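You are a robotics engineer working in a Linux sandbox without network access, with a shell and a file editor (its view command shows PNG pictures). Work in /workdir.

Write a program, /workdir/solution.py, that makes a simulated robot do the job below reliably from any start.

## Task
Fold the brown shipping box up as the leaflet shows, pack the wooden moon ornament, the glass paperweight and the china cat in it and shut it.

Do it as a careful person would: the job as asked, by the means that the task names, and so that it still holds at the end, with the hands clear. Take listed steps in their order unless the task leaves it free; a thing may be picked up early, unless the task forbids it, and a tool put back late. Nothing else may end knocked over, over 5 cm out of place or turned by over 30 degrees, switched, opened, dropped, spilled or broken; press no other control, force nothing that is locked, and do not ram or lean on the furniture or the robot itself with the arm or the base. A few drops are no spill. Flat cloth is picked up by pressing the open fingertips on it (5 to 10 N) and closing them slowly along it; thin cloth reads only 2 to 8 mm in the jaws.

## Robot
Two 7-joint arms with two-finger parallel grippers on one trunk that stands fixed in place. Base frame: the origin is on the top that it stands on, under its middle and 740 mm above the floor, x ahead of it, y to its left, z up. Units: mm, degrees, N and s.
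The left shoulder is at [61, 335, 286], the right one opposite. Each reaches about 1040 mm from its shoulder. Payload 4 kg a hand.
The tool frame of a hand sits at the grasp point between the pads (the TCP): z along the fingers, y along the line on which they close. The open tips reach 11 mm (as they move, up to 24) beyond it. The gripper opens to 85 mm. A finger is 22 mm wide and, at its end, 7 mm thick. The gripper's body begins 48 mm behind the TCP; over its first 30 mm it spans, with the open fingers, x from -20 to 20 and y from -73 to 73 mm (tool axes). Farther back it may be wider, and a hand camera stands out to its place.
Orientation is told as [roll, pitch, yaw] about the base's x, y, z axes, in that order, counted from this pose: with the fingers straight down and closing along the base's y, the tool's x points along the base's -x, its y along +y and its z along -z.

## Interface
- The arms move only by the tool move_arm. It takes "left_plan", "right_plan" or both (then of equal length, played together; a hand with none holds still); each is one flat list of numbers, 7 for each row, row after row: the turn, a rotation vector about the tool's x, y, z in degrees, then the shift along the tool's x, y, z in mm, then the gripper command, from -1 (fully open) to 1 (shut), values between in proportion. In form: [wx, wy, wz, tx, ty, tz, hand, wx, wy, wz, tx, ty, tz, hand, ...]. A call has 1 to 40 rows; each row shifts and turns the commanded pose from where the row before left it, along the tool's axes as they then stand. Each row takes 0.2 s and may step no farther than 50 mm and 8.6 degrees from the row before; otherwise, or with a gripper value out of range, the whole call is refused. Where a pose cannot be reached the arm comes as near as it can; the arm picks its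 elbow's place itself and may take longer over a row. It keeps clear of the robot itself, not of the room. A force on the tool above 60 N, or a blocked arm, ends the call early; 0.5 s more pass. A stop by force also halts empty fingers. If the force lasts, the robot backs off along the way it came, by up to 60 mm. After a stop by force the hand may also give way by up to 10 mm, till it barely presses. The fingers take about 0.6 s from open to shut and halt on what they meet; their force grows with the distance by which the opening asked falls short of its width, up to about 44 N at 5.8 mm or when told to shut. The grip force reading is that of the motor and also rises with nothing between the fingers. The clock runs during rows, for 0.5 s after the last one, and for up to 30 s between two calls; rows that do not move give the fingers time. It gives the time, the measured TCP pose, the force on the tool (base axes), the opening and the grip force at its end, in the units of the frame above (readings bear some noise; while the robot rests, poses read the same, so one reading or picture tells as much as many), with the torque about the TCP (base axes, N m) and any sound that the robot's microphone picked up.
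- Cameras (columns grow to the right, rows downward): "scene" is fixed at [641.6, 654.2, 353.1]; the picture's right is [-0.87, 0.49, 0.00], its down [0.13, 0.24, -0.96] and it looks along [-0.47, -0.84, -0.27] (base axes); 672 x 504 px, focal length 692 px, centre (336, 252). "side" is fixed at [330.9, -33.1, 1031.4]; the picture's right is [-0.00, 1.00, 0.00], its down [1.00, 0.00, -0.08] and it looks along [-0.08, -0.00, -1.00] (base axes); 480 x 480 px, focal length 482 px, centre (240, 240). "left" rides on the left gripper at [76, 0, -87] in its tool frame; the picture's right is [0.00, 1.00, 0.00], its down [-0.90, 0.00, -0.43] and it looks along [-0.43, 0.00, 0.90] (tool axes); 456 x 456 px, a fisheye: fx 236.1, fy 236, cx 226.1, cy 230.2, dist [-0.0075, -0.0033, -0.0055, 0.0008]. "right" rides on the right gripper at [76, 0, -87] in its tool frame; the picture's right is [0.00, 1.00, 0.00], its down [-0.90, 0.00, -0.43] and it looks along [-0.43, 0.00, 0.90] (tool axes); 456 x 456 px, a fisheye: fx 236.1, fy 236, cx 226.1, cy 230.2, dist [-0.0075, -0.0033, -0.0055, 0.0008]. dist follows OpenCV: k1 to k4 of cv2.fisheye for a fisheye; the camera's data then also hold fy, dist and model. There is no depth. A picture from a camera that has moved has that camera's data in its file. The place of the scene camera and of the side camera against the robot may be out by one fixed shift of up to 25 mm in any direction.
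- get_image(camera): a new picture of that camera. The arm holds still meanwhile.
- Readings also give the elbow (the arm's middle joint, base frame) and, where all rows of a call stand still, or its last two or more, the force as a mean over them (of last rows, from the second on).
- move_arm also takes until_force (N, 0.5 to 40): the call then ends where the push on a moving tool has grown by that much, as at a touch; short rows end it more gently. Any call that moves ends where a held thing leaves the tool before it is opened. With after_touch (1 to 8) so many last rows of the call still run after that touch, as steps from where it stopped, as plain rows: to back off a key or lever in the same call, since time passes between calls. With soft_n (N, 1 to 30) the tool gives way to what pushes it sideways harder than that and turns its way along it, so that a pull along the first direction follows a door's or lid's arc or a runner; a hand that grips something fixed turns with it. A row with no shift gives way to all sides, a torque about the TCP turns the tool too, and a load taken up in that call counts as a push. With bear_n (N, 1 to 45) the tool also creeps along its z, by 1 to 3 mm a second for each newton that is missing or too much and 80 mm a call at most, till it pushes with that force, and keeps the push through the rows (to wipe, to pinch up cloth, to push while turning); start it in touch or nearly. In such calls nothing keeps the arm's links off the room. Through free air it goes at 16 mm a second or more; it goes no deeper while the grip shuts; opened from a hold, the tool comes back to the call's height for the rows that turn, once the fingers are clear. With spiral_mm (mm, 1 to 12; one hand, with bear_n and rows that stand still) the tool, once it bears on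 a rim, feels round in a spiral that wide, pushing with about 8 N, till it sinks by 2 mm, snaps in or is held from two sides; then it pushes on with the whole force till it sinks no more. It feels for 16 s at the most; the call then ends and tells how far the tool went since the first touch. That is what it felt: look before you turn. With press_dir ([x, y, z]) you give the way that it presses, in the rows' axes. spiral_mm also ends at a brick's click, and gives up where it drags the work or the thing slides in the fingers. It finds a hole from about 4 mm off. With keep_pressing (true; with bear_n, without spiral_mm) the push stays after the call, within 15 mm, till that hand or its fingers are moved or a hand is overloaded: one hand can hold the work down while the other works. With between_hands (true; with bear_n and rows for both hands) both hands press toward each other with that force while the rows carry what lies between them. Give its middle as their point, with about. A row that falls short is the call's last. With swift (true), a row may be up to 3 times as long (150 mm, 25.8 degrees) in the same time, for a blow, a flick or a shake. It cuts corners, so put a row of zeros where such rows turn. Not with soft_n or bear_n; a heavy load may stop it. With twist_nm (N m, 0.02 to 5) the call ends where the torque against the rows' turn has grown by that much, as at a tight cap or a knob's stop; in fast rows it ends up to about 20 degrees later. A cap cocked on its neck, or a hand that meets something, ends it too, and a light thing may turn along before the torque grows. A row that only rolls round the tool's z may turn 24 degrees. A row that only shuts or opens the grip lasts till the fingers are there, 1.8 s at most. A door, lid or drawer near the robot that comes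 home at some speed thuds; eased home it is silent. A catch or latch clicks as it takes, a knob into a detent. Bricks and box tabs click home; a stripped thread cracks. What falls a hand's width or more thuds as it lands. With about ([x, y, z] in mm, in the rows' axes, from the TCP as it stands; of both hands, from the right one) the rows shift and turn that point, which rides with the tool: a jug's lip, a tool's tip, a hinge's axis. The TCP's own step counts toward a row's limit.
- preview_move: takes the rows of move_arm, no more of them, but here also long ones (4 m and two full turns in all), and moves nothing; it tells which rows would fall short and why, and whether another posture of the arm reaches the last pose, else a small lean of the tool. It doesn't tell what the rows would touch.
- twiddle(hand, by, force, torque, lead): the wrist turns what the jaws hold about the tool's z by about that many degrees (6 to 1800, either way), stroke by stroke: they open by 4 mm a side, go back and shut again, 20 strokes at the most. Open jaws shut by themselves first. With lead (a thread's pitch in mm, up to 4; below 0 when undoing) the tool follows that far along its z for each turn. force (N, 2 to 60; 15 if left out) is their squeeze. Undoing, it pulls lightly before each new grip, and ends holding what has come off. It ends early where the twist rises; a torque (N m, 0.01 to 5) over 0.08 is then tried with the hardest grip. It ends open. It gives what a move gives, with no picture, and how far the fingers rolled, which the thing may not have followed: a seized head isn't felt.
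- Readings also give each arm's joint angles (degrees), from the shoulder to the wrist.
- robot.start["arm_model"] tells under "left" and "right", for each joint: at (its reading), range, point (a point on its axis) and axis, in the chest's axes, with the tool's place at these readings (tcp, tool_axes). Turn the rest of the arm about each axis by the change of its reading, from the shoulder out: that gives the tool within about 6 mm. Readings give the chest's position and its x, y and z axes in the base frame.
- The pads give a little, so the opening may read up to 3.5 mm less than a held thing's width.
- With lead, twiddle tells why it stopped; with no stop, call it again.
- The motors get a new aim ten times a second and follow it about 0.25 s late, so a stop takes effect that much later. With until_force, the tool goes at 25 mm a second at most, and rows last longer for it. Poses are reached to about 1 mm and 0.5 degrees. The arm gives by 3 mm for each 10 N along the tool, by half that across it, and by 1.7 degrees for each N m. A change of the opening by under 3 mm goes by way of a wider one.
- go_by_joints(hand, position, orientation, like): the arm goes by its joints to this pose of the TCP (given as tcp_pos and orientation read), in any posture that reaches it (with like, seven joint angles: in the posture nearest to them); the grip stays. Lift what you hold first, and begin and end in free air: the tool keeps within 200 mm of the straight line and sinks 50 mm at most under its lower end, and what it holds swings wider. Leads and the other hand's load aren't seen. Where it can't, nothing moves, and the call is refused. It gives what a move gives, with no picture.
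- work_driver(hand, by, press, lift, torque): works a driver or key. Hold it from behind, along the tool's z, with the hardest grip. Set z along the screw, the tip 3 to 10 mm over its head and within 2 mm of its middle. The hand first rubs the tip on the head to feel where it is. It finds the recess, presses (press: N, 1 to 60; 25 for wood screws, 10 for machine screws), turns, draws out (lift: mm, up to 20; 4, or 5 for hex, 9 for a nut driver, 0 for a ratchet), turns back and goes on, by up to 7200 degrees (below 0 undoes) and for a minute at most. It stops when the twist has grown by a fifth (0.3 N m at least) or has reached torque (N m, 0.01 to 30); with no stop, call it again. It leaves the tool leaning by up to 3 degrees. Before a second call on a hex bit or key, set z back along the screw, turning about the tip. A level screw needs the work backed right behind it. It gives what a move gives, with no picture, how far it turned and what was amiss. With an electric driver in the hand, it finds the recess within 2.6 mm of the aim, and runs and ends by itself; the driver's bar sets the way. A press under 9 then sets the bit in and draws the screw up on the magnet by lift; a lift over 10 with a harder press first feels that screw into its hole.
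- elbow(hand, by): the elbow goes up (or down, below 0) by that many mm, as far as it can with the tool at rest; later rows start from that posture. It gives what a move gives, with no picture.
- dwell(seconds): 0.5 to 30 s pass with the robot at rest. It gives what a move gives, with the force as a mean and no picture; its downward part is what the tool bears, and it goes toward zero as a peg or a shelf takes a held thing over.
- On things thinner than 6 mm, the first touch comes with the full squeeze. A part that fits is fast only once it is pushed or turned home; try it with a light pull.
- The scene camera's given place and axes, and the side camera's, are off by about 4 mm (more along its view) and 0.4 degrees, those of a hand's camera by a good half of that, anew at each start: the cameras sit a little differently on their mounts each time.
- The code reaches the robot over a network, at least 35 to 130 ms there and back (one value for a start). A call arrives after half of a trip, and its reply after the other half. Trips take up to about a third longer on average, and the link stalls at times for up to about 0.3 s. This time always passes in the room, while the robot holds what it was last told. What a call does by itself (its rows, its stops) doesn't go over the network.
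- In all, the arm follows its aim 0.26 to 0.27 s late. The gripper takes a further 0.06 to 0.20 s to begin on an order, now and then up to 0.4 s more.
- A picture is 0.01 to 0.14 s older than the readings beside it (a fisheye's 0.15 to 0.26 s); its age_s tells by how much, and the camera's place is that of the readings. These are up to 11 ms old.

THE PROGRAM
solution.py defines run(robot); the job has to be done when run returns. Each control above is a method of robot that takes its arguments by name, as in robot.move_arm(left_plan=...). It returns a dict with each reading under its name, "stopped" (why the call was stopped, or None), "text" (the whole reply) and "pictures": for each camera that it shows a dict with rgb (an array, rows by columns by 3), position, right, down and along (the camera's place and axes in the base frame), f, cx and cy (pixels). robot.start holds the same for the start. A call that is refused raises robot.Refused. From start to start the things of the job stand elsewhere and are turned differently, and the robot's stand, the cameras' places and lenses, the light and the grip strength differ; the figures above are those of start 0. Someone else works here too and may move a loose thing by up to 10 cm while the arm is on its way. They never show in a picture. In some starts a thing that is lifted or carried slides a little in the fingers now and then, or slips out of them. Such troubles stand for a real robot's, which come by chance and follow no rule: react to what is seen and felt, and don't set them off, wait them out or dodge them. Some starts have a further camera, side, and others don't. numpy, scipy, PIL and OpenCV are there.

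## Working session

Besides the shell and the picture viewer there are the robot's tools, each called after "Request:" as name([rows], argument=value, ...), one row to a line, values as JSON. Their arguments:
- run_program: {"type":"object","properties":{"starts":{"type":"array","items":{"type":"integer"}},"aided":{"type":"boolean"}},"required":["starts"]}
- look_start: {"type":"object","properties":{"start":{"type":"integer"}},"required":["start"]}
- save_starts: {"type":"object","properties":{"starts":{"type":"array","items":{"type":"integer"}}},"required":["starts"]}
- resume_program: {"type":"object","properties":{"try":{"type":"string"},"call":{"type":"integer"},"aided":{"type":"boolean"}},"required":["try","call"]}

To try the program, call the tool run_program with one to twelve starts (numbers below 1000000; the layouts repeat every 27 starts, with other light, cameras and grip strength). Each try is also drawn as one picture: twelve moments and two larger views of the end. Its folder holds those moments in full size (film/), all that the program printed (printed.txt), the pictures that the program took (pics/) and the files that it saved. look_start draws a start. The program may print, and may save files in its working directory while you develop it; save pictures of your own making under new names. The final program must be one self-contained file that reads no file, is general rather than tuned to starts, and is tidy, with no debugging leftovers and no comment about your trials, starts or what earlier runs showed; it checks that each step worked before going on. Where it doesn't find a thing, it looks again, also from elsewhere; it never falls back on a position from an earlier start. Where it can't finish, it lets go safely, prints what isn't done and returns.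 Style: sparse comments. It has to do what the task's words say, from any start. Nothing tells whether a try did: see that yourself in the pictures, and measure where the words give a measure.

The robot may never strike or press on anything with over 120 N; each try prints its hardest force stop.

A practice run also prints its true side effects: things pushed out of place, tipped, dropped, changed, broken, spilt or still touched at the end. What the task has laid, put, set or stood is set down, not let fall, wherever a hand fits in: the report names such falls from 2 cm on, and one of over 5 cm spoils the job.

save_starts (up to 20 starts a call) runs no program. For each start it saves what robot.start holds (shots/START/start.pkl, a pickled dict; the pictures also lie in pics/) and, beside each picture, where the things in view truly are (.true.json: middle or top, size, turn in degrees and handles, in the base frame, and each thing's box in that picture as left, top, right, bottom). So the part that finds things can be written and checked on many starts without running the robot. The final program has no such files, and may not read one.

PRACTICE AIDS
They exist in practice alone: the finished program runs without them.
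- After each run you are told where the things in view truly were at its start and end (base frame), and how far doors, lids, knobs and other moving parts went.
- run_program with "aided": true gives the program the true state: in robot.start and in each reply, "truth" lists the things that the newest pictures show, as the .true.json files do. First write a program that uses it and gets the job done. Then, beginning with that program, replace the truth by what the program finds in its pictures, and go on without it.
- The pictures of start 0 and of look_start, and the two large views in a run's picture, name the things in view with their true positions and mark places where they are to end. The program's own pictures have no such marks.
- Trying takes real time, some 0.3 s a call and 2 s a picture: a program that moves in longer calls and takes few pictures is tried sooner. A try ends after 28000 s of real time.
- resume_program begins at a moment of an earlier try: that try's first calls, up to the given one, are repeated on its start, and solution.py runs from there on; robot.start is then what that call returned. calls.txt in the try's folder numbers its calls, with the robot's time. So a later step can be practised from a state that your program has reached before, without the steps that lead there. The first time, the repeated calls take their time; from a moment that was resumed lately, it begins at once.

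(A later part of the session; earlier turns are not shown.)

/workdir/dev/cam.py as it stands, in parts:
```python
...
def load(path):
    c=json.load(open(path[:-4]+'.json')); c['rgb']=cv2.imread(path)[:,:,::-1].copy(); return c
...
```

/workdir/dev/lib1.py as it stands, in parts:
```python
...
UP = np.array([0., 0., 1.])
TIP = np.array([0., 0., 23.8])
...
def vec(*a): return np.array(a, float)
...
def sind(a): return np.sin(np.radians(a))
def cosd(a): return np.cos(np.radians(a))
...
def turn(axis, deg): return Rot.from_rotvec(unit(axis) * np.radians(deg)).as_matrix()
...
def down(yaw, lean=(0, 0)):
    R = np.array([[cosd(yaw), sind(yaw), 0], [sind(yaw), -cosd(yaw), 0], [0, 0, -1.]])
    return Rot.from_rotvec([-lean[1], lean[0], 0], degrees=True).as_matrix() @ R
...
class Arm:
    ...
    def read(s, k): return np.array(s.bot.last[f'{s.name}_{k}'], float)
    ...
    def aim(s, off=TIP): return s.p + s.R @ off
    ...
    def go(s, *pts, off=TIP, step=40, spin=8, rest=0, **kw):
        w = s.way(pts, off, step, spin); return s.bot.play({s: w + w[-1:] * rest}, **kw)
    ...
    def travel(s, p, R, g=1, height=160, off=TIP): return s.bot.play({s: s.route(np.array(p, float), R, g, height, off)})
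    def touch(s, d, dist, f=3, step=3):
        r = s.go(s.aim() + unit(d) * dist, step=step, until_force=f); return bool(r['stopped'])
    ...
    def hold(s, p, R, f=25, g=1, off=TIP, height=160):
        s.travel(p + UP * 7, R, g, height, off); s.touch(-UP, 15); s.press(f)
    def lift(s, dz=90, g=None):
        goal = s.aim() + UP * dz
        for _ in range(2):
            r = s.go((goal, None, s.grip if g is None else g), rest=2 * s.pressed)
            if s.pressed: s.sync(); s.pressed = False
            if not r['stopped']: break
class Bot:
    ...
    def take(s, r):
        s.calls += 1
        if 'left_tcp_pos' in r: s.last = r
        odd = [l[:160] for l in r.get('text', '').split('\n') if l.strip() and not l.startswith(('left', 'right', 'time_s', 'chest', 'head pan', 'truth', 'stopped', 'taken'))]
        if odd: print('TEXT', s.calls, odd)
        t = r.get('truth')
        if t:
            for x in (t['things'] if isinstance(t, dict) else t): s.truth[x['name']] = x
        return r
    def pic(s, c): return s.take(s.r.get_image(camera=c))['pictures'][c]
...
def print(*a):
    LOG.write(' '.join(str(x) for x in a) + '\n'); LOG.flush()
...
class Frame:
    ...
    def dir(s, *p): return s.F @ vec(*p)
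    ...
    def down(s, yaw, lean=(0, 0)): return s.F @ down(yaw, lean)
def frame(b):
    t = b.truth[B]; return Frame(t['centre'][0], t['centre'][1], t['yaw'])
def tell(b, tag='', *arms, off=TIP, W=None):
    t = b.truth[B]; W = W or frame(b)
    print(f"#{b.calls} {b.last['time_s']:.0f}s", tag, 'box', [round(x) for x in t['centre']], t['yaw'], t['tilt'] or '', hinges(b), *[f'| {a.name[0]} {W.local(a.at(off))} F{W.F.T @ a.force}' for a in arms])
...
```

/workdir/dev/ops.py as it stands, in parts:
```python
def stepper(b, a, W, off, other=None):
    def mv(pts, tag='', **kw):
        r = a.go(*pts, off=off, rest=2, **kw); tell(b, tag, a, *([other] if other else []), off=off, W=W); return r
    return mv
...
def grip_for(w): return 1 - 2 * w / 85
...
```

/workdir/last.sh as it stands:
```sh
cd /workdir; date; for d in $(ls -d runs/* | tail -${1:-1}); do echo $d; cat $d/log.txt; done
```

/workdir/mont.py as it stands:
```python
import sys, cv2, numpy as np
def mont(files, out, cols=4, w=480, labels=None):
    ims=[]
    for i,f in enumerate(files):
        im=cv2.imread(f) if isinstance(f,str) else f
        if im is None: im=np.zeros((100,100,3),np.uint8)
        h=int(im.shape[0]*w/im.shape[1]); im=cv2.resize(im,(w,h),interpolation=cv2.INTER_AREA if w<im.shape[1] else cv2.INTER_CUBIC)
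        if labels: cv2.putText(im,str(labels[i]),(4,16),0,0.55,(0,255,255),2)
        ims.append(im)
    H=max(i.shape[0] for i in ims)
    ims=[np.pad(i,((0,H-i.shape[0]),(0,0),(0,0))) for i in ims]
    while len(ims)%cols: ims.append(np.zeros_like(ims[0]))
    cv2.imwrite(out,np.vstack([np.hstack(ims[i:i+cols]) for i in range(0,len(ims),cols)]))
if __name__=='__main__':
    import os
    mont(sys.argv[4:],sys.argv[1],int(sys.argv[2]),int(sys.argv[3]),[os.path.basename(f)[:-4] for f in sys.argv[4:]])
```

```bash
/workdir/last.sh | sed 's/RS=.*IW=[0-9]*//' | cut -c1-220; head -1 $(ls -d /workdir/runs/* | tail -1)/log.txt
```

```text
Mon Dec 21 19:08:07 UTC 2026
runs/033_start17
#0 254s  box [259, -56, 2] 0.0  
#9 269s in box [262, -58, 2] 1.0   RW=1 | l [35.7  1.9  0.1] F[32.1 -4.9  9.8] | r [-117.8   -1.1    5.9] F[-12.6   6.4  44. ]
#10 271s arc box [264, -59, 2] 2.0   FL=17 RW=1 | l [33.  4. 11.] F[28.3 -0.2  2.8] | r [-118.7   -1.5    5.7] F[-14.2   6.3  44.3]
#11 273s arc box [264, -60, 2] 2.0   FL=43 RW=1 | l [25.7  3.9 25.1] F[15.8  0.7  7.9] | r [-118.8   -1.5    5.7] F[-14.6   5.5  44.5]
#12 275s up box [264, -59, 2] 2.0   FL=95 RW=1 | l [-2.3  0.6 24.9] F[4.9 0.  2.9] | r [-118.8   -1.6    5.7] F[-13.1   5.5  41.9]
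#13 277s over box [264, -59, 2] 2.0   FL=165 RW=1 | l [-42.7   1.3  12.4] F[-0.4 -0.1  2.7] | r [-118.6   -1.6    5.7] F[-12.9   5.3  42. ]
#14 284s dwell 6 box [264, -59, 2] 2.0   FL=165 RW=1 | l [-42.5   1.3  12.3] F[-0.4 -0.1  2.7]
#15 286s rel box [264, -59, 2] 2.0   FL=98 RW=1 | l [20.4 -0.6 31.9] F[ 0.5  0.1 -0.1] | r [-118.2   -1.7    5.7] F[-12.6   4.9  41.9]
#17 288s  box [264, -59, 2] 2.0   FL=98 RW=1
#25 309s in box [259, -58, 2] 1.0   FL=98 RW=2 | l [34.3 -1.4  0.6] F[18.5  4.2  0.4] | r [-133.1    2.1    5.9] F[ -6.3 -10.2  42.4]
#26 310s more box [258, -58, 2] 1.0   FL=98 RW=3 | l [33.6 -1.9  1.1] F[20.2  3.8  0.3] | r [-133.5    2.5    5.7] F[ -6.7 -10.   42.4]
#27 312s arc box [257, -58, 2] 1.0   FL=98 RW=28 | l [29.4 -2.1 16.3] F[18.8  3.1  3.3] | r [-133.9    2.7    5.6] F[-7.5 -9.6 42.1]
#28 314s arc box [257, -58, 2] 1.0   FL=98 RW=47 | l [22.3 -1.9 26.9] F[9.6 1.4 4.1] | r [-133.9    2.7    5.6] F[-7.3 -9.7 41.9]
#29 316s up box [257, -58, 2] 1.0   FL=98 RW=90 | l [-2.4 -2.3 25.4] F[ 4.4 -0.6  1.1] | r [-133.9    2.9    5.6] F[-7.2 -9.7 42.1]
#30 319s over box [257, -58, 2] 1.0   FL=98 RW=172 | l [-42.6  -1.8   7.8] F[-1.3  1.5  6.1] | r [-133.8    3.     5.7] F[-7.4 -9.6 42.1]
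#31 325s dwell 6 box [257, -58, 2] 1.0   FL=98 RW=172 | l [-42.4  -1.8   7.8] F[-1.1  2.   6.2]
#32 327s rel box [257, -58, 2] 1.0   FL=98 RW=102 | l [20.4 -0.5 30.5] F[0.3 0.1 0.2] | r [-133.7    3.     5.8] F[-6.8 -9.1 42. ]
#34 330s  box [257, -58, 2] 1.0   FL=98 RW=102
#40 341s in box [259, -58, 2] 1.0   FL=98 RW=102 | r [33.7 -1.2  0.1] F[16.5  1.7  7.1] | l [-130.5    2.5    5.4] F[ 3.3 -3.2 41.7]
#41 342s more box [261, -58, 2] 1.0   FL=98 RW=102 | r [31.3 -1.  -0.1] F[19.   0.6  6.6] | l [-132.5    2.9    5.5] F[ 0.5 -3.6 40.8]
#42 343s more box [262, -59, 2] 1.0   FL=98 RW=102 | r [30.2 -1.2  0.1] F[20.5  1.2  7.2] | l [-133.5    2.9    5.3] F[-0.7 -3.2 40.3]
#43 345s arc box [265, -59, 2] 1.0   FL=98 RW=102 LW=16 | r [26.4 -0.5  9.9] F[18.  -0.3 -0.6] | l [-135.9    3.5    5.4] F[-4.4 -3.3 41.3]
#44 347s arc box [265, -59, 2] 1.0   FL=98 RW=102 LW=39 | r [20.2 -0.3 23.3] F[12.6  1.3  3.2] | l [-136.     3.7    5.4] F[-5.  -3.7 41.9]
#45 349s up box [265, -59, 2] 1.0   FL=98 RW=102 LW=88 | r [-6.8 -1.2 23.3] F[ 3.4 -0.3  1.5] | l [-136.     3.7    5.4] F[-5.3 -3.4 41.8]
#46 352s over box [265, -59, 2] 1.0   FL=98 RW=102 LW=172 | r [-42.9  -1.6   7.5] F[-0.5  0.2  3.3] | l [-136.     3.7    5.4] F[-4.9 -3.3 41.9]
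#47 358s dwell 6 box [264, -59, 2] 1.0   FL=98 RW=102 LW=172 | r [-42.8  -1.6   7.5] F[-0.2  0.5  3.6]
#48 360s rel box [264, -59, 2] 1.0   FL=98 RW=102 LW=102 | r [20.  -0.9 31.9] F[ 0.2 -0.1  0.2] | l [-135.8    3.8    5.4] F[-4.6 -2.7 41.8]
#50 363s  box [262, -59, 2] 1.0   FL=98 RW=102 LW=102
#0 254s  box [259, -56, 2] 0.0  RS=91 LS=89 RFE=90 LFE=90 RBE=88 LBE=86 FW=89 WT=89 IW=90
```

```bash
cd /workdir/dev; cat >> ops.py <<'EOF'
def back_up(b, work, hold, x=45):
    W = frame(b); X = W.dir(1, 0, 0)
    hold.hold(W(-20, -10, 3), W.down(-90, (0, -15)), 25)
    R0 = W.down(0, (0, -8)); off = vec(0, 0, 14); H = W(x, 76.5, 1.5)
    p0 = W(x, 262, 20)
    work.travel(p0 + UP * 50, R0, grip_for(30), 130, off); work.go(p0, off=off, step=12)
    work.go((p0, R0, 1), off=off, rest=3); tell(b, f'pinch {work.gap}', work, off=off)
    mv = stepper(b, work, W, off)
    mv([(H + turn(X, t) @ (p0 - H), turn(X, t * .8) @ R0) for t in range(4, 37, 4)], 'lift')
    b.take(b.r.dwell(seconds=3))
    mv([(H + turn(X, t) @ (p0 - H), turn(X, t * .8) @ R0) for t in range(32, 15, -4)], 'lower')
    work.go((work.aim(), None, grip_for(30)), rest=3); work.go(work.aim() - work.R[:, 2] * 50); tell(b, 'free')
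    T = lambda l: W.down(90, (0, l)); off = T(0).T @ W.dir(0, -11, 0) + TIP
    C = lambda t, dz=-15: W(x, 76.5 + 189 * cosd(t), 1.5 + 189 * sind(t) + dz)
    work.travel(W(x, 280, 30), T(0), 1, 140, off); mv = stepper(b, work, W, off, hold)
    mv([C(t) for t in (15, 22, 30, 40)], 'up'); mv([(C(t), T(t / 6)) for t in (50, 60, 70, 80, 88)], 'up')
    b.take(b.r.dwell(seconds=5)); tell(b)
    mv([C(t) for t in (80, 70, 60, 50, 40)], 'rel')
    work.go(work.aim() + W.dir(0, 15, 60)); hold.lift(100); tell(b)
def shut(b, work, hold, x=30):
    W = frame(b)
    T = lambda l: W.down(90, (0, l)); off = T(0).T @ W.dir(0, -11, 0) + TIP
    Rh = W.down(-90, (0, -20)); oh = W.down(-90).T @ W.dir(0, 11, 0) + TIP
    hold.hold(W(-20, -74, 48), Rh, 20, off=oh)
    C = lambda t, dz=-15: W(x, 76.5 + 189 * cosd(t), 1.5 + 189 * sind(t) + dz)
    work.travel(C(38) + W.dir(0, 10, 0), T(10), 1, 220, off); mv = stepper(b, work, W, off, hold)
    mv([(C(t), T(15)) for t in (50, 60, 70, 80, 88)], 'up')
    A = lambda a, r=120, d=0: (W(x, 76.5 - r * cosd(a) + (1.5 - d) * sind(a), 46.5 + r * sind(a) + (1.5 - d) * cosd(a)), T(15))
    for As in ((85, 75, 65), (55, 45), (40, 35), (30, 25), (20, 15), (10, 5), (2, 0)):
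        mv([A(a, 100 + a / 3) for a in As], f'shut {As[-1]}')
        if np.linalg.norm(work.force) > 25: break
    for d in (3, 6):
        if np.linalg.norm(work.force) > 25: break
        mv([A(0, 100, d)], f'press {d}')
    b.take(b.r.dwell(seconds=3))
    mv([work.aim(off) + UP * 10], 'up10'); mv([work.aim(off) + UP * 20], 'up30')
    work.lift(130); hold.lift(100); tell(b)
    b.take(b.r.dwell(seconds=10)); tell(b)
EOF
cat > e12.py <<'EOF'
def run(robot):
    b = Bot(robot); tell(b); L, R = b.left, b.right
    W = frame(b); L.lift(60); R.lift(60); R.travel(W(0, -100, 180), W.down(-90)); L.travel(W(120, 260, 200), W.down(0))
    back_up(b, L, R)
    b.pic('left'); b.pic('right')
    shut(b, L, R)
    b.pic('left'); b.pic('right')
EOF
cat lib1.py ops.py e12.py > ../solution.py; tail -3 ../runs/033_start17/calls.txt
```

```text
173 362.8 s move_arm
174 362.9 s get_image
175 363.0 s get_image
```

Request:
resume_program(try="033_start17", call=173, aided=true)

```text
start 17: the program ran to its end; ended at 458 s after 47 calls; force stops 0; side effects: none; picture: runs/034_start17/film.png
truly, at the start (base frame, mm): brown shipping box middle [184.0, 147.0, 2.0], turned -10.0 degrees; wooden moon ornament middle [158.0, 597.0, 14.0], turned -8.0 degrees; brown shipping box inside top [184.0, 149.0, 3.0], turned -10.0 degrees; glass paperweight middle [352.0, 532.0, 16.0], turned -74.0 degrees; china cat middle [261.0, 494.0, 14.0], turned 14.0 degrees; brown shipping box right front ear middle [286.0, 26.0, 2.0], turned to -0.0 degrees (shut 90.0, open 0.0); brown shipping box right side middle [304.0, 127.0, 2.0], turned to 0.0 degrees (shut 90.0, open 0.0); brown shipping box front wall middle [167.0, 50.0, 2.0], turned to -0.0 degrees (shut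 90.0, open 0.0); brown shipping box wall top middle [163.0, 24.0, 2.0], turned to -0.0 degrees (shut 90.0, open 0.0); brown shipping box inner wall middle [158.0, -1.0, 2.0], turned to 0.0 degrees (shut 90.0, open 0.0); brown shipping box right back ear middle [321.0, 224.0, 2.0], turned to 0.0 degrees (shut 90.0, open 0.0); brown shipping box lid flap middle [232.0, 426.0, 2.0], turned to 0.0 degrees (shut 90.0, open 0.0); brown shipping box right lid wing middle [328.0, 322.0, 2.0], turned to 0.0 degrees (shut 90.0, open 0.0); brown shipping box back wall middle [201.0, 245.0, 2.0], turned to -0.0 degrees (shut 90.0, open 0.0); model tree middle [235.0, 770.0, 22.0], turned 90.0 degrees; brown shipping box lid middle [217.0, 338.0, 2.0], turned to 0.0 degrees (shut 90.0, open 0.0)
truly, at the end (base frame, mm): brown shipping box middle [260.0, -59.0, 2.0], turned 0.0 degrees; wooden moon ornament middle [158.0, 597.0, 14.0], turned -8.0 degrees; brown shipping box inside top [260.0, -57.0, 3.0], turned 0.0 degrees; glass paperweight middle [352.0, 532.0, 16.0], turned -74.0 degrees; china cat middle [261.0, 494.0, 14.0], turned 14.0 degrees; brown shipping box wall top middle [260.0, -132.0, 47.0], turned to 88.6 degrees (shut 90.0, open 0.0); brown shipping box inner wall middle [260.0, -128.0, 25.0], turned to 90.5 degrees (shut 90.0, open 0.0); brown shipping box front wall middle [260.0, -136.0, 24.0], turned to 89.3 degrees (shut 90.0, open 0.0); brown shipping box right side middle [358.0, -58.0, 24.0], turned to 91.1 degrees (shut 90.0, open 0.0); brown shipping box left side middle [160.0, -59.0, 24.0], turned to 89.1 degrees (shut 90.0, open 0.0); brown shipping box right back ear middle [332.0, 16.0, 23.0], turned to 87.9 degrees (shut 90.0, open 0.0);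 brown shipping box left back ear middle [185.0, 16.0, 24.0], turned to 86.0 degrees (shut 90.0, open 0.0); brown shipping box back wall middle [259.0, 40.0, 5.0], turned to 7.5 degrees (shut 90.0, open 0.0); brown shipping box right lid wing middle [350.0, 135.0, 33.0], turned to 102.0 degrees (shut 90.0, open 0.0); brown shipping box lid middle [259.0, 134.0, 16.0], turned to -0.5 degrees (shut 90.0, open 0.0); brown shipping box left lid wing middle [168.0, 134.0, 33.0], turned to 101.9 degrees (shut 90.0, open 0.0)
truly, parts that move: brown shipping box right front ear turns from 90 (shut) to 0 (open) degrees: -0 at the start, -0 to -0 on the way, -0 at the end; brown shipping box right side turns from 90 (shut) to 0 (open) degrees: 0 at the start, 0 to 91.2 on the way, 91.1 at the end; brown shipping box front wall turns from 90 (shut) to 0 (open) degrees: -0 at the start, -0 to 89.3 on the way, 89.3 at the end; brown shipping box wall top turns from 90 (shut) to 0 (open) degrees: -0 at the start, -0 to 88.7 on the way, 88.6 at the end; brown shipping box inner wall turns from 90 (shut) to 0 (open) degrees: 0 at the start, 0 to 90.5 on the way, 90.5 at the end; brown shipping box right back ear turns from 90 (shut) to 0 (open) degrees: 0 at the start, 0 to 88 on the way, 87.9 at the end; brown shipping box lid flap turns from 90 (shut) to 0 (open) degrees: 0 at the start, 0 to 165.4 on the way, 98 at the end; brown shipping box right lid wing turns from 90 (shut) to 0 (open) degrees: 0 at the start, 0 to 172 on the way, 102 at the end
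```

```bash
/workdir/last.sh | sed 's/RS=.*IW=[0-9]*//' | cut -c1-220; head -1 $(ls -d /workdir/runs/* | tail -1)/log.txt
```

```text
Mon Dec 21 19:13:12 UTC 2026
runs/034_start17
#0 362s  box [259, -59, 2] 1.0   FL=98 RW=102 LW=102
#10 384s pinch 2.9 box [259, -59, 2] 1.0   FL=98 RW=102 LW=102 | l [ 45.5 262.1  19.8] F[ 0.1 -0.3  0.2]
#11 387s lift box [259, -59, 1] 1.0   BW=25 LID=14 FL=88 RW=102 LW=102 | l [ 44.7 216.6 126.4] F[0.1 2.1 0.7]
#13 392s lower box [260, -59, 1] 0.0   BW=14 LID=3 FL=94 RW=102 LW=102 | l [ 46.1 250.4  70.8] F[-2.1 -0.5 -0.9]
#15 395s free box [260, -59, 1] 0.0   BW=6 LID=-1 FL=94 RW=102 LW=102
#17 401s up box [260, -59, 1] 0.0   BW=8 FL=98 RW=102 LW=102 | l [ 44.5 221.2 108.5] F[-0.4  0.1  0.9] | r [-20.   -0.5   8.1] F[-0.4 -1.6 24.8]
#18 403s up box [260, -58, 1] 0.0   BW=8 FL=98 RW=102 LW=102 | l [ 45.9  83.5 174.7] F[-0.2 -0.5  0.1] | r [-20.   -0.5   8.1] F[-0.8 -1.4 24.5]
#19 408s  box [260, -58, 1] 0.0   BW=8 FL=98 RW=102 LW=102
#20 410s rel box [260, -58, 1] 0.0   BW=8 FL=98 RW=102 LW=102 | l [ 45.4 221.8 106.9] F[ 0.3  0.5 -0.6] | r [-19.9  -0.4   8.1] F[-0.3 -1.1 24.8]
#22 413s  box [260, -59, 2] 0.0   BW=8 FL=98 RW=102 LW=102
TEXT 25 ['the right upper arm leant on something, up to 38 N', 'stops so far: 1']
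STOP 25 stopped in row 5 (right hand): the arm was blocked (upper arm on something outside); the commanded pose is now the measured one
TEXT 26 ['the right upper arm leant on something, up to 13 N', 'stops so far: 1']
TEXT 27 ['stops so far: 1']
TEXT 28 ['stops so far: 1']
TEXT 29 ['stops so far: 1']
#29 425s up box [260, -59, 2] 0.0   BW=8 FL=98 RW=102 LW=102 | l [ 31.2  84.2 175.4] F[-0.1 -0.6  0.2] | r [-20.7 -54.5 108.1] F[-0.1  0.3  0. ]
TEXT 30 ['stops so far: 1']
#30 427s shut 65 box [260, -59, 2] 0.0   BW=8 FL=98 RW=102 LW=102 | l [ 31.   27.8 157.4] F[ 0.1 -0.3 -0. ] | r [-20.7 -54.4 108.1] F[-0.2 -0.  -0. ]
TEXT 31 ['stops so far: 1']
#31 428s shut 45 box [260, -59, 2] 0.0   BW=8 FL=98 RW=102 LW=102 | l [ 32.1  -2.8 129.6] F[ 0.2 -0.5 -0.3] | r [-20.7 -54.5 108.1] F[ 0.2  0.4 -0.1]
TEXT 32 ['stops so far: 1']
#32 430s shut 35 box [260, -59, 2] 0.0   BW=8 FL=98 RW=102 LW=102 | l [ 32.1 -11.6 111.9] F[ 0.1 -0.3  0.1] | r [-20.7 -54.4 108.1] F[ 0.1 -0.  -0. ]
TEXT 33 ['stops so far: 1']
#33 431s shut 25 box [260, -59, 2] 0.0   BW=8 FL=98 RW=102 LW=102 | l [ 31.5 -18.9  92.4] F[-0.1 -0.2 -0.1] | r [-20.7 -54.4 108.1] F[-0.1 -0.1 -0. ]
TEXT 34 ['stops so far: 1']
#34 432s shut 15 box [260, -59, 2] 0.0   BW=8 FL=98 RW=102 LW=102 | l [ 30.5 -22.9  74.6] F[ 0.1  0.1 -0.2] | r [-20.7 -54.4 108.1] F[-0.1  0.1  0.1]
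TEXT 35 ['stops so far: 1']
#35 434s shut 5 box [260, -59, 2] 0.0   BW=8 FL=98 RW=102 LW=102 | l [ 30.7 -24.2  56.1] F[-0.2 -0.1 -0.2] | r [-20.7 -54.4 108.1] F[0.1 0.1 0.1]
TEXT 36 ['stops so far: 1']
#36 435s shut 0 box [260, -59, 2] 0.0   BW=8 FL=98 RW=102 LW=102 | l [ 30.2 -23.3  47.5] F[-0.2 -0.1 -0.1] | r [-20.7 -54.4 108.1] F[ 0.1 -0.1 -0.3]
TEXT 37 ['stops so far: 1']
#37 436s press 3 box [260, -59, 2] 0.0   BW=8 FL=98 RW=102 LW=102 | l [ 30.2 -23.2  44.1] F[ 0.  -0.1 -0.2] | r [-20.7 -54.4 108.1] F[-0.2 -0.1  0. ]
TEXT 38 ['stops so far: 1']
#38 438s press 6 box [260, -59, 2] 0.0   BW=8 FL=98 RW=102 LW=102 | l [ 30.  -22.7  41.3] F[-0.   0.1 -0.1] | r [-20.7 -54.4 108.1] F[-0.3 -0.1  0.1]
TEXT 39 ['stops so far: 1']
TEXT 40 ['stops so far: 1']
#40 442s up10 box [260, -59, 2] 0.0   BW=8 FL=98 RW=102 LW=102 | l [ 30.2 -22.8  51.4] F[ 0.4 -0.2  0.2] | r [-20.7 -54.4 108.1] F[-0.2 -0.1 -0.1]
TEXT 41 ['stops so far: 1']
#41 444s up30 box [260, -59, 2] 0.0   BW=8 FL=98 RW=102 LW=102 | l [ 30.6 -22.3  70.5] F[-0.3  0.4  0.3] | r [-20.7 -54.4 108.1] F[-0.1  0.1 -0.2]
TEXT 42 ['stops so far: 1']
TEXT 43 ['the right upper arm leant on something, up to 21 N', 'stops so far: 2']
STOP 43 stopped in row 4 (right hand): the arm was blocked; the commanded pose is now the measured one
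TEXT 44 ['the right upper arm leant on something, up to 49 N', 'hardest press of base, trunk or arm so far: 41 N', 'stops so far: 3']
STOP 44 stopped in row 2 (right hand): the arm was blocked (upper arm on something outside); the commanded pose is now the measured one
#44 447s  box [260, -59, 2] 0.0   BW=8 FL=98 RW=102 LW=102
TEXT 45 ['the right upper arm leant on something, up to 7 N', 'hardest press of base, trunk or arm so far: 41 N', 'stops so far: 3']
#45 458s  box [260, -59, 2] 0.0   BW=8 FL=98 RW=102 LW=102
#0 362s  box [259, -59, 2] 1.0  RS=91 LS=89 RBE=88 LBE=86 WT=89 IW=90 FL=98 RW=102 LW=102
```

View /workdir/runs/034_start17/film.png

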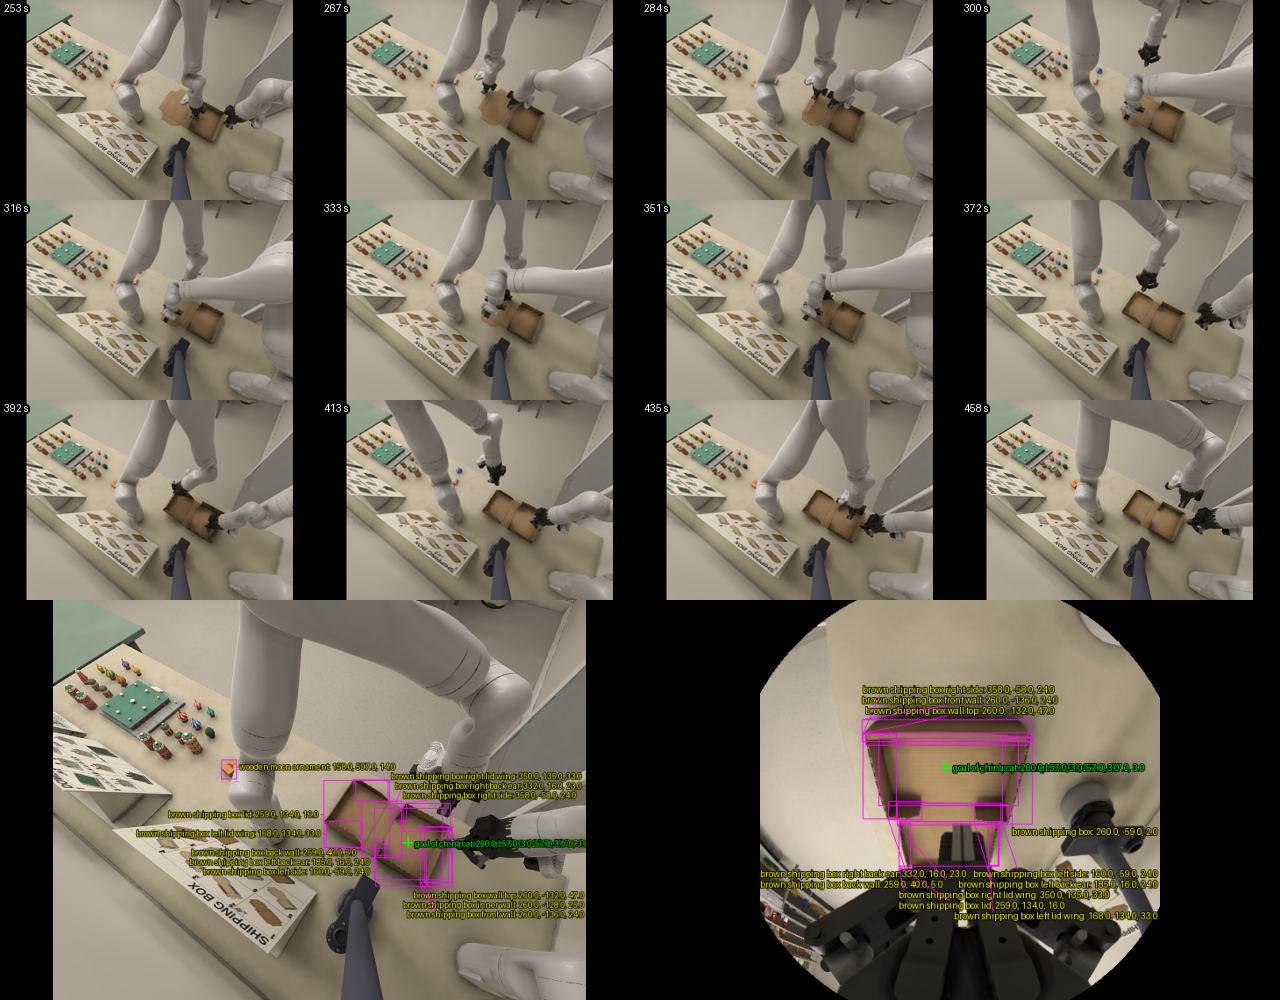

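```bash
cd /workdir; python3 - <<'EOF'
import pickle,numpy as np
np.set_printoptions(precision=2,suppress=True)
for s in range(40):
    d=pickle.load(open(f'shots/{s}/start.pkl','rb'))
    P=d['pictures']
    print(s,'head' if 'head pan, tilt' in d else '    ',d.get('head pan, tilt',''),np.round(P['scene']['position']),np.round(P['side']['position']) if 'side' in P else None, np.round(d['chest position']), np.round(d['left_elbow']),np.round(d['right_elbow']))
print([k for k in d.keys()])
EOF
```

```text
0       [642. 654. 353.] [ 331.  -33. 1031.] [ -0.   0. 286.] [184. 316. 691.] [ 168. -366.  693.]
1       [ 882. 1050.  422.] [ 440.  111. 1037.] [  0.   0. 286.] [215. 262. 673.] [ 164. -267.  691.]
2       [1267. 1439.  409.] [394.  84. 935.] [ -0.   0. 286.] [234. 321. 671.] [ 180. -192.  663.]
3       [ 515. -837.  551.] [-539.  462.  662.] [  0.  -0. 286.] [172. 266. 690.] [ 206. -259.  675.]
4       [1121.  850.  580.] [ 300.  188. 1006.] [  0.  -0. 286.] [171. 365. 689.] [ 175. -208.  672.]
5       [ -908. -1564.   428.] [ -81. -215. 1027.] [ -0.   0. 286.] [320. 153. 566.] [ 225. -409.  663.]
6       [-545. -884.  609.] [ -50. -137. 1041.] [ -0.  -0. 286.] [229. 200. 648.] [ 292. -356.  636.]
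7       [  367. -1239.   422.] [-271. -245. 1348.] [ -0.   0. 286.] [300. 119. 556.] [ 162. -492.  662.]
8       [-436. -572.  383.] [-148.  224.  995.] [ -0.   0. 286.] [209. 418. 670.] [ 264. -401.  647.]
9       [ 705. 1100.  341.] [565. 455. 990.] [ -0.   0. 286.] [ 83. 497. 667.] [ 189. -192.  662.]
10       [-522.  254.  549.] [ 440. -412. 1129.] [  0.   0. 286.] [274. 152. 601.] [  70. -496.  671.]
11       [ 886. 1344.  443.] [ 714.  939. 1131.] [  0.  -0. 286.] [ 84. 493. 669.] [ 181. -182.  662.]
12       [-1054. -2079.   939.] [-141. -278. 1090.] [  0.   0. 286.] [286. 169. 602.] [  83. -501.  671.]
13       [ 275. 1220.  418.] [ 330.  125. 1062.] [ -0.  -0. 286.] [232. 264. 661.] [ 154. -268.  691.]
14       [741. 720. 316.] [ 451.  -27. 1042.] [ -0.  -0. 286.] [227. 390. 666.] [ 260. -399.  647.]
15       [  396. -1410.   615.] [-326. -418. 1409.] [ -0.   0. 286.] [323. 141. 555.] [ 226. -411.  663.]
16       [ 265. -802.  323.] [-213. -469.  692.] [  0.  -0. 286.] [215. 280. 672.] [ 224. -420.  663.]
17 head [33.0, 63.6] [-98.  40. 782.] [344. 247. 974.] [  0.   0. 286.] [178. 336. 692.] [ 172. -228.  678.]
18       [   23. -1182.   533.] [-350. -297. 1352.] [  0.   0. 286.] [315. 216. 604.] [  59. -374.  703.]
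19       [ -573. -1629.   807.] [  42. -231. 1364.] [ -0.  -0. 286.] [178. 195. 669.] [ 207. -332.  681.]
20       [-625.  446.  582.] [-103. -250. 1153.] [  0.  -0. 286.] [186. 215. 670.] [ 265. -344.  652.]
21       [775. 904. 490.] [ 300.   22. 1008.] [ -0.  -0. 286.] [106. 343. 704.] [ 190. -205.  666.]
22       [  507. -1531.   821.] [  34. -858.  531.] [ -0.  -0. 286.] [293. 279. 628.] [ 228. -215.  654.]
23       [ 338. -803.  452.] [ -644. -1108.  1104.] [ -0.   0. 286.] [211. 316. 676.] [ 246. -466.  641.]
24       [ -216. -1104.   418.] [-102. -223. 1418.] [ -0.   0. 286.] [302. 188. 600.] [ 203. -324.  681.]
25       [1118. 1055.  602.] [ 606.  195. 1318.] [ -0.   0. 286.] [153. 492. 660.] [ 176. -202.  668.]
26       [385. 814. 316.] [375. 210. 996.] [  0.  -0. 286.] [280. 469. 616.] [ 220. -318.  677.]
27       [808. 543. 334.] [ 545. -168.  980.] [  0.   0. 286.] [225. 319. 671.] [ 218. -426.  664.]
28       [1228. 1248.  611.] [ 425.   75. 1043.] [  0.  -0. 286.] [178. 235. 682.] [ 147. -288.  694.]
29       [-115. 1073.  398.] [422. 807. 793.] [  0.   0. 286.] [231. 334. 670.] [ 167. -208.  672.]
30       [-280. -762.  325.] [ -70.   35. 1012.] [ -0.   0. 286.] [202. 267. 675.] [ 157. -512.  654.]
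31       [664. 815. 493.] [246. 113. 962.] [ -0.   0. 286.] [148. 332. 697.] [ 192. -183.  657.]
32       [ 13. -15. 958.] [ 516. -583. 1280.] [ -0.   0. 286.] [197. 211. 662.] [ 174. -358.  690.]
33       [-544. -854.  662.] [-126. -175. 1002.] [ -0.  -0. 286.] [227. 472. 645.] [ 245. -277.  661.]
34       [ -806. -1106.   444.] [-288. -144. 1302.] [ -0.   0. 286.] [179. 178. 659.] [  90. -367.  705.]
35       [-516. -346.  497.] [-118.   96.  958.] [ -0.  -0. 286.] [221. 484. 645.] [ 224. -336.  676.]
36       [1034. 1238.  556.] [ 534.  276. 1378.] [ -0.  -0. 286.] [ 94. 492. 672.] [ 178. -187.  668.]
37       [  -57. -1459.   685.] [-135. -284. 1058.] [ -0.  -0. 286.] [228. 131. 617.] [ 115. -338.  703.]
38       [629. 987. 322.] [ 476.  105. 1294.] [  0.  -0. 286.] [210. 252. 670.] [ 175. -198.  667.]
39       [-1068. -1943.   813.] [ -52. -228. 1412.] [ -0.  -0. 286.] [309. 169. 585.] [ 207. -345.  680.]
['stopped', 'text', 'time_s', 'left_tcp_pos', 'left_orientation', 'left_contact_force', 'left_ft_torque', 'left_finger_gap', 'left_gripper_force', 'left_joint angles', 'left_elbow', 'right_tcp_pos', 'right_orientation', 'right_contact_force', 'right_ft_torque', 'right_finger_gap', 'right_gripper_force', 'right_joint angles', 'right_elbow', 'chest position', 'chest axes', 'pictures', 'arm_model']
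```

```bash
cd /workdir/dev; python3 - <<'EOF'
s=open('lib1.py').read()
s=s.replace("'stopped', 'taken'))]","'stopped', 'taken', 'stops so far', 'hardest'))]")
s=s.replace("    def touch(s, d,","""    def raise_elbow(s):
        e = s.read('elbow'); t = s.bot.last['time_s']; s.bot.take(s.bot.r.elbow(hand=s.name, by=200)); print('elbow', s.name, e, s.read('elbow'), s.read('joint angles'), round(s.bot.last['time_s'] - t, 1))
    def touch(s, d,""")
open('lib1.py','w').write(s)
s=open('ops.py').read()
s=s.replace("""    mv([(H + turn(X, t) @ (p0 - H), turn(X, t * .8) @ R0) for t in range(4, 37, 4)], 'lift')""","""    Q = lambda t: (H + turn(X, t) @ (p0 - H) * (1 + t / 1500), turn(X, t * .9) @ R0)
    mv([Q(t) for t in range(4, 37, 4)], 'lift')""")
s=s.replace("""    mv([(H + turn(X, t) @ (p0 - H), turn(X, t * .8) @ R0) for t in range(32, 15, -4)], 'lower')""","""    mv([Q(t) for t in range(32, 15, -4)], 'lower')""")
s=s.replace("work.travel(W(x, 280, 30), T(0), 1, 140, off)","work.travel(W(x, 280, 10), T(0), 1, 140, off)").replace("for t in (15, 22, 30, 40)]","for t in (7, 12, 17, 23, 30, 40)]")
s=s.replace("    hold.hold(W(-20, -74, 48), Rh, 20, off=oh)","    hold.raise_elbow(); work.raise_elbow(); hold.hold(W(-20, -74, 48), Rh, 20, off=oh)")
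open('ops.py','w').write(s)
s=open('e12.py').read()
s=s.replace("    back_up(b, L, R)","    R.raise_elbow(); L.raise_elbow()\n    back_up(b, L, R)")
open('e12.py','w').write(s)
EOF
cat lib1.py ops.py e12.py > ../solution.py
```

```text
(no output)
```

Request:
resume_program(try="033_start17", call=173, aided=true)

```text
start 17: the program ran to its end; ended at 464 s after 51 calls; force stops 0; side effects: none; picture: runs/035_start17/film.png
truly, at the start (base frame, mm): brown shipping box middle [184.0, 147.0, 2.0], turned -10.0 degrees; wooden moon ornament middle [158.0, 597.0, 14.0], turned -8.0 degrees; brown shipping box inside top [184.0, 149.0, 3.0], turned -10.0 degrees; glass paperweight middle [352.0, 532.0, 16.0], turned -74.0 degrees; china cat middle [261.0, 494.0, 14.0], turned 14.0 degrees; brown shipping box right front ear middle [286.0, 26.0, 2.0], turned to -0.0 degrees (shut 90.0, open 0.0); brown shipping box right side middle [304.0, 127.0, 2.0], turned to 0.0 degrees (shut 90.0, open 0.0); brown shipping box front wall middle [167.0, 50.0, 2.0], turned to -0.0 degrees (shut 90.0, open 0.0); brown shipping box wall top middle [163.0, 24.0, 2.0], turned to -0.0 degrees (shut 90.0, open 0.0); brown shipping box inner wall middle [158.0, -1.0, 2.0], turned to 0.0 degrees (shut 90.0, open 0.0); brown shipping box right back ear middle [321.0, 224.0, 2.0], turned to 0.0 degrees (shut 90.0, open 0.0); brown shipping box lid flap middle [232.0, 426.0, 2.0], turned to 0.0 degrees (shut 90.0, open 0.0); brown shipping box right lid wing middle [328.0, 322.0, 2.0], turned to 0.0 degrees (shut 90.0, open 0.0); brown shipping box back wall middle [201.0, 245.0, 2.0], turned to -0.0 degrees (shut 90.0, open 0.0); model tree middle [235.0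, 770.0, 22.0], turned 90.0 degrees; brown shipping box lid middle [217.0, 338.0, 2.0], turned to 0.0 degrees (shut 90.0, open 0.0)
truly, at the end (base frame, mm): brown shipping box middle [257.0, -84.0, 2.0], turned -1.0 degrees; wooden moon ornament middle [158.0, 597.0, 14.0], turned -8.0 degrees; brown shipping box inside top [257.0, -82.0, 3.0], turned -1.0 degrees; glass paperweight middle [352.0, 532.0, 16.0], turned -74.0 degrees; china cat middle [261.0, 494.0, 14.0], turned 14.0 degrees; brown shipping box wall top middle [256.0, -157.0, 47.0], turned to 88.6 degrees (shut 90.0, open 0.0); brown shipping box right lid wing middle [350.0, 76.0, 88.0], turned to 102.0 degrees (shut 90.0, open 0.0); brown shipping box right side middle [355.0, -85.0, 24.0], turned to 91.1 degrees (shut 90.0, open 0.0); brown shipping box right back ear middle [331.0, -11.0, 23.0], turned to 88.0 degrees (shut 90.0, open 0.0); brown shipping box inner wall middle [256.0, -153.0, 25.0], turned to 90.5 degrees (shut 90.0, open 0.0); brown shipping box front wall middle [256.0, -160.0, 24.0], turned to 89.3 degrees (shut 90.0, open 0.0); brown shipping box lid middle [260.0, 85.0, 73.0], turned to 0.2 degrees (shut 90.0, open 0.0); brown shipping box lid flap middle [260.0, 130.0, 130.0], turned to 95.1 degrees (shut 90.0, open 0.0); brown shipping box back wall middle [258.0, 11.0, 15.0], turned to 37.5 degrees (shut 90.0, open 0.0); brown shipping box left side middle [158.0, -82.0, 24.0], turned to 89.1 degrees (shut 90.0, open 0.0); brown shipping box left lid wing middle [168.0, 79.0, 88.0], turned to 101.9 degrees (shut 90.0, open 0.0)
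truly, parts that move: brown shipping box right front ear turns from 90 (shut) to 0 (open) degrees: -0 at the start, -0 to -0 on the way, -0 at the end; brown shipping box right side turns from 90 (shut) to 0 (open) degrees: 0 at the start, 0 to 91.1 on the way, 91.1 at the end; brown shipping box front wall turns from 90 (shut) to 0 (open) degrees: -0 at the start, -0 to 89.3 on the way, 89.3 at the end; brown shipping box wall top turns from 90 (shut) to 0 (open) degrees: -0 at the start, -0 to 88.6 on the way, 88.6 at the end; brown shipping box inner wall turns from 90 (shut) to 0 (open) degrees: 0 at the start, 0 to 90.5 on the way, 90.5 at the end; brown shipping box right back ear turns from 90 (shut) to 0 (open) degrees: 0 at the start, 0 to 89.2 on the way, 88 at the end; brown shipping box lid flap turns from 90 (shut) to 0 (open) degrees: 0 at the start, 0 to 98.1 on the way, 95.1 at the end; brown shipping box right lid wing turns from 90 (shut) to 0 (open) degrees: 0 at the start, 0 to 102 on the way, 102 at the end
```

```bash
/workdir/last.sh | sed 's/RS=.*IW=[0-9]*//' | cut -c1-220
```

```text
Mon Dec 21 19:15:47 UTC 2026
runs/035_start17
#0 362s  box [259, -59, 2] 1.0   FL=98 RW=102 LW=102
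elbow right [  72.5 -322.6  707.2] [  72.5 -322.6  707.2] [  63.5    1.3   24.6  126.2   -1.    52.7 -127.1] 0.9
elbow left [129.5 307.5 700.3] [129.5 307.5 700.3] [ 21.    9.9  -1.  112.    0.3  57.9 -23.1] 0.9
#12 386s pinch 2.9 box [259, -59, 2] 1.0   FL=98 RW=102 LW=102 | l [ 45.3 261.8  20.7] F[ 0.1 -0.1  0.2]
#13 389s lift box [260, -58, 2] 1.0   BW=29 LID=10 FL=90 RW=102 LW=102 | l [ 44.8 215.5 128.6] F[-0.9 -5.6 -4.7]
#15 394s lower box [260, -57, 2] 0.0   BW=15 LID=2 FL=95 RW=102 LW=102 | l [ 45.8 250.9  72. ] F[-3.7 -2.9 -1.5]
#17 397s free box [260, -57, 1] 0.0   BW=9 FL=95 RW=102 LW=102
#19 403s up box [260, -57, 1] 0.0   BW=32 LID=11 FL=95 RW=102 LW=102 | l [ 45.2 221.7 107.7] F[-0.4  2.   1.5] | r [-19.8   0.1   8.3] F[-0.5 -0.3 24.6]
#20 405s up box [260, -57, 1] 0.0   BW=81 LID=11 FL=95 RW=102 LW=102 | l [ 46.7  83.2 175.1] F[0.1 0.3 0.2] | r [-19.8   0.1   8.3] F[-0.8 -0.2 24.2]
#21 411s  box [260, -57, 1] 0.0   BW=81 LID=10 FL=95 RW=102 LW=102
#22 413s rel box [260, -57, 1] 0.0   BW=39 FL=95 RW=102 LW=102 | l [ 46.  221.4 107.2] F[ 0.5  0.5 -0.6] | r [-19.7   0.1   8.3] F[-0.4 -0.8 24.5]
#24 416s  box [260, -58, 2] 0.0   BW=38 FL=95 RW=102 LW=102
elbow right [ 123.7 -258.7  699.1] [ 123.7 -258.7  699.1] [ 51.5  13.3   9.4 138.  -36.1  23.  -98.8] 1.1
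elbow left [ 77.  323.1 707.7] [ 77.  323.1 707.7] [ 35.4   2.5  23.5 131.9 -21.9  44.7 -87.5] 0.9
TEXT 29 ['the right upper arm leant on something, up to 42 N']
STOP 29 stopped in row 5 (right hand): the arm was blocked (upper arm on something outside); the commanded pose is now the measured one
#33 430s up box [257, -84, 2] -1.0   BW=38 FL=95 RW=102 LW=102 | l [ 32.4  83.7 175.8] F[ 0.2 -0.3 -0.2] | r [-20.8 -55.8 109. ] F[-0.1 -0.3  0.1]
#34 432s shut 65 box [257, -84, 2] -1.0   BW=38 FL=95 RW=102 LW=102 | l [ 32.4  26.9 158. ] F[ 0.  -0.3 -0.3] | r [-20.9 -55.8 109. ] F[-0.1  0.2 -0.3]
#35 433s shut 45 box [257, -84, 2] -1.0   BW=38 FL=95 RW=102 LW=102 | l [ 33.3  -4.1 129.9] F[-0.2 -0.4 -0.5] | r [-20.9 -55.8 109. ] F[0.  0.1 0.2]
#36 435s shut 35 box [257, -84, 2] -1.0   BW=38 FL=95 RW=102 LW=102 | l [ 33.9 -12.6 112.4] F[-0.4 -0.5 -0.4] | r [-20.9 -55.8 109. ] F[ 0.3 -0.3  0.3]
#37 436s shut 25 box [257, -84, 2] -1.0   BW=38 FL=95 RW=102 LW=102 | l [ 32.6 -19.6  93.1] F[ 0.1  0.3 -0.2] | r [-20.9 -55.7 109. ] F[ 0.   0.2 -0.3]
#38 438s shut 15 box [257, -84, 2] -1.0   BW=38 FL=95 RW=102 LW=102 | l [ 32.9 -24.1  75. ] F[-0.2 -0.1 -0.2] | r [-20.9 -55.7 109. ] F[-0.2 -0.  -0.3]
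#39 439s shut 5 box [257, -84, 2] -1.0   BW=38 FL=95 RW=102 LW=102 | l [ 31.9 -24.4  56.6] F[-0.2 -0.1  0.1] | r [-20.9 -55.7 109. ] F[ 0.1 -0.1  0.2]
#40 440s shut 0 box [257, -84, 2] -1.0   BW=38 FL=95 RW=102 LW=102 | l [ 31.7 -23.9  47.5] F[ 0.1  0.1 -0.1] | r [-20.9 -55.7 109. ] F[ 0.1 -0.2 -0.6]
#41 442s press 3 box [257, -84, 2] -1.0   BW=38 FL=95 RW=102 LW=102 | l [ 32.  -23.9  44.9] F[-0.1 -0.  -0.1] | r [-20.9 -55.7 109. ] F[ 0.2 -0.1  0. ]
#42 443s press 6 box [257, -84, 2] -1.0   BW=38 FL=95 RW=102 LW=102 | l [ 32.8 -23.5  42.1] F[ 0.  -0.1 -0. ] | r [-20.9 -55.7 109. ] F[-0.2  0.4  0.1]
#44 448s up10 box [257, -84, 2] -1.0   BW=38 FL=95 RW=102 LW=102 | l [ 32.6 -23.8  51.6] F[ 0.2 -0.1  0.1] | r [-20.9 -55.7 109. ] F[-0.1 -0.3  0.1]
#45 449s up30 box [257, -84, 2] -1.0   BW=38 FL=95 RW=102 LW=102 | l [ 32.2 -22.9  70.9] F[0.4 0.1 0.4] | r [-20.9 -55.7 109. ] F[ 0.1 -0.1 -0.4]
TEXT 47 ['the right upper arm leant on something, up to 56 N']
STOP 47 stopped in row 5 (right hand): the arm was blocked (upper arm on something outside); the commanded pose is now the measured one
TEXT 48 ['the right upper arm leant on something, up to 66 N']
STOP 48 stopped in row 2 (right hand): the arm was blocked (upper arm on something outside); the commanded pose is now the measured one
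#48 453s  box [257, -84, 2] -1.0   BW=38 FL=95 RW=102 LW=102
#49 463s  box [257, -84, 2] -1.0   BW=38 FL=95 RW=102 LW=102
```

```bash
cd /workdir; ls runs/035_start17/film runs/035_start17/pics; cat runs/035_start17/printed.txt | head; python3 mont.py m1.png 2 672 runs/035_start17/film/$(ls runs/035_start17/film | tail -3 | head -1) shots/17/pics/000_side.png shots/17/pics/000_right.png shots/17/pics/000_left.png; python3 - <<'EOF'
import pickle,numpy as np
np.set_printoptions(precision=2,suppress=True)
d=pickle.load(open(f'/workdir/shots/17/start.pkl','rb'))
print(d['arm_model']['right'])
EOF
```

```text
runs/035_start17/film:
00_361s.png
01_361s.png
02_381s.png
03_381s.png
04_401s.png
05_401s.png
06_423s.png
07_423s.png
08_446s.png
09_446s.png
10_464s.png
11_464s.png

runs/035_start17/pics:
243_left.json
243_left.png
244_right.json
244_right.png
270_left.json
270_left.png
271_right.json
271_right.png
{'at': [44.33, 21.03, -2.7, 80.93, 0.99, 78.06, 132.93], 'range': [[-175.0, 175.0], [-126.0, 126.0], [-175.0, 175.0], [2.0, 145.0], [-175.0, 175.0], [-117.0, 117.0], [-175.0, 175.0]], 'point': [[60.0, -330.0, -128.3], [63.8, -333.8, 0.0], [122.2, -285.6, 196.4], [171.6, -228.5, 392.9], [305.8, -74.9, 349.9], [376.3, 1.1, 328.0], [376.2, 1.2, 160.5]], 'axis': [[0.0, 0.0, 1.0], [-0.6988, 0.7153, 0.0], [-0.2567, -0.2508, -0.9334], [-0.7295, 0.6838, 0.0169], [-0.6666, -0.7162, 0.2068], [-0.732, 0.6813, -0.0001], [-0.0001, 0.0, 1.0]], 'slides': [False, False, False, False, False, False, False], 'tcp': [376.2, 1.2, 18.5], 'tool_axes': [[-1.0, 0.0002, -0.0001], [0.0002, 1.0, 0.0], [0.0001, 0.0, -1.0]]}
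```

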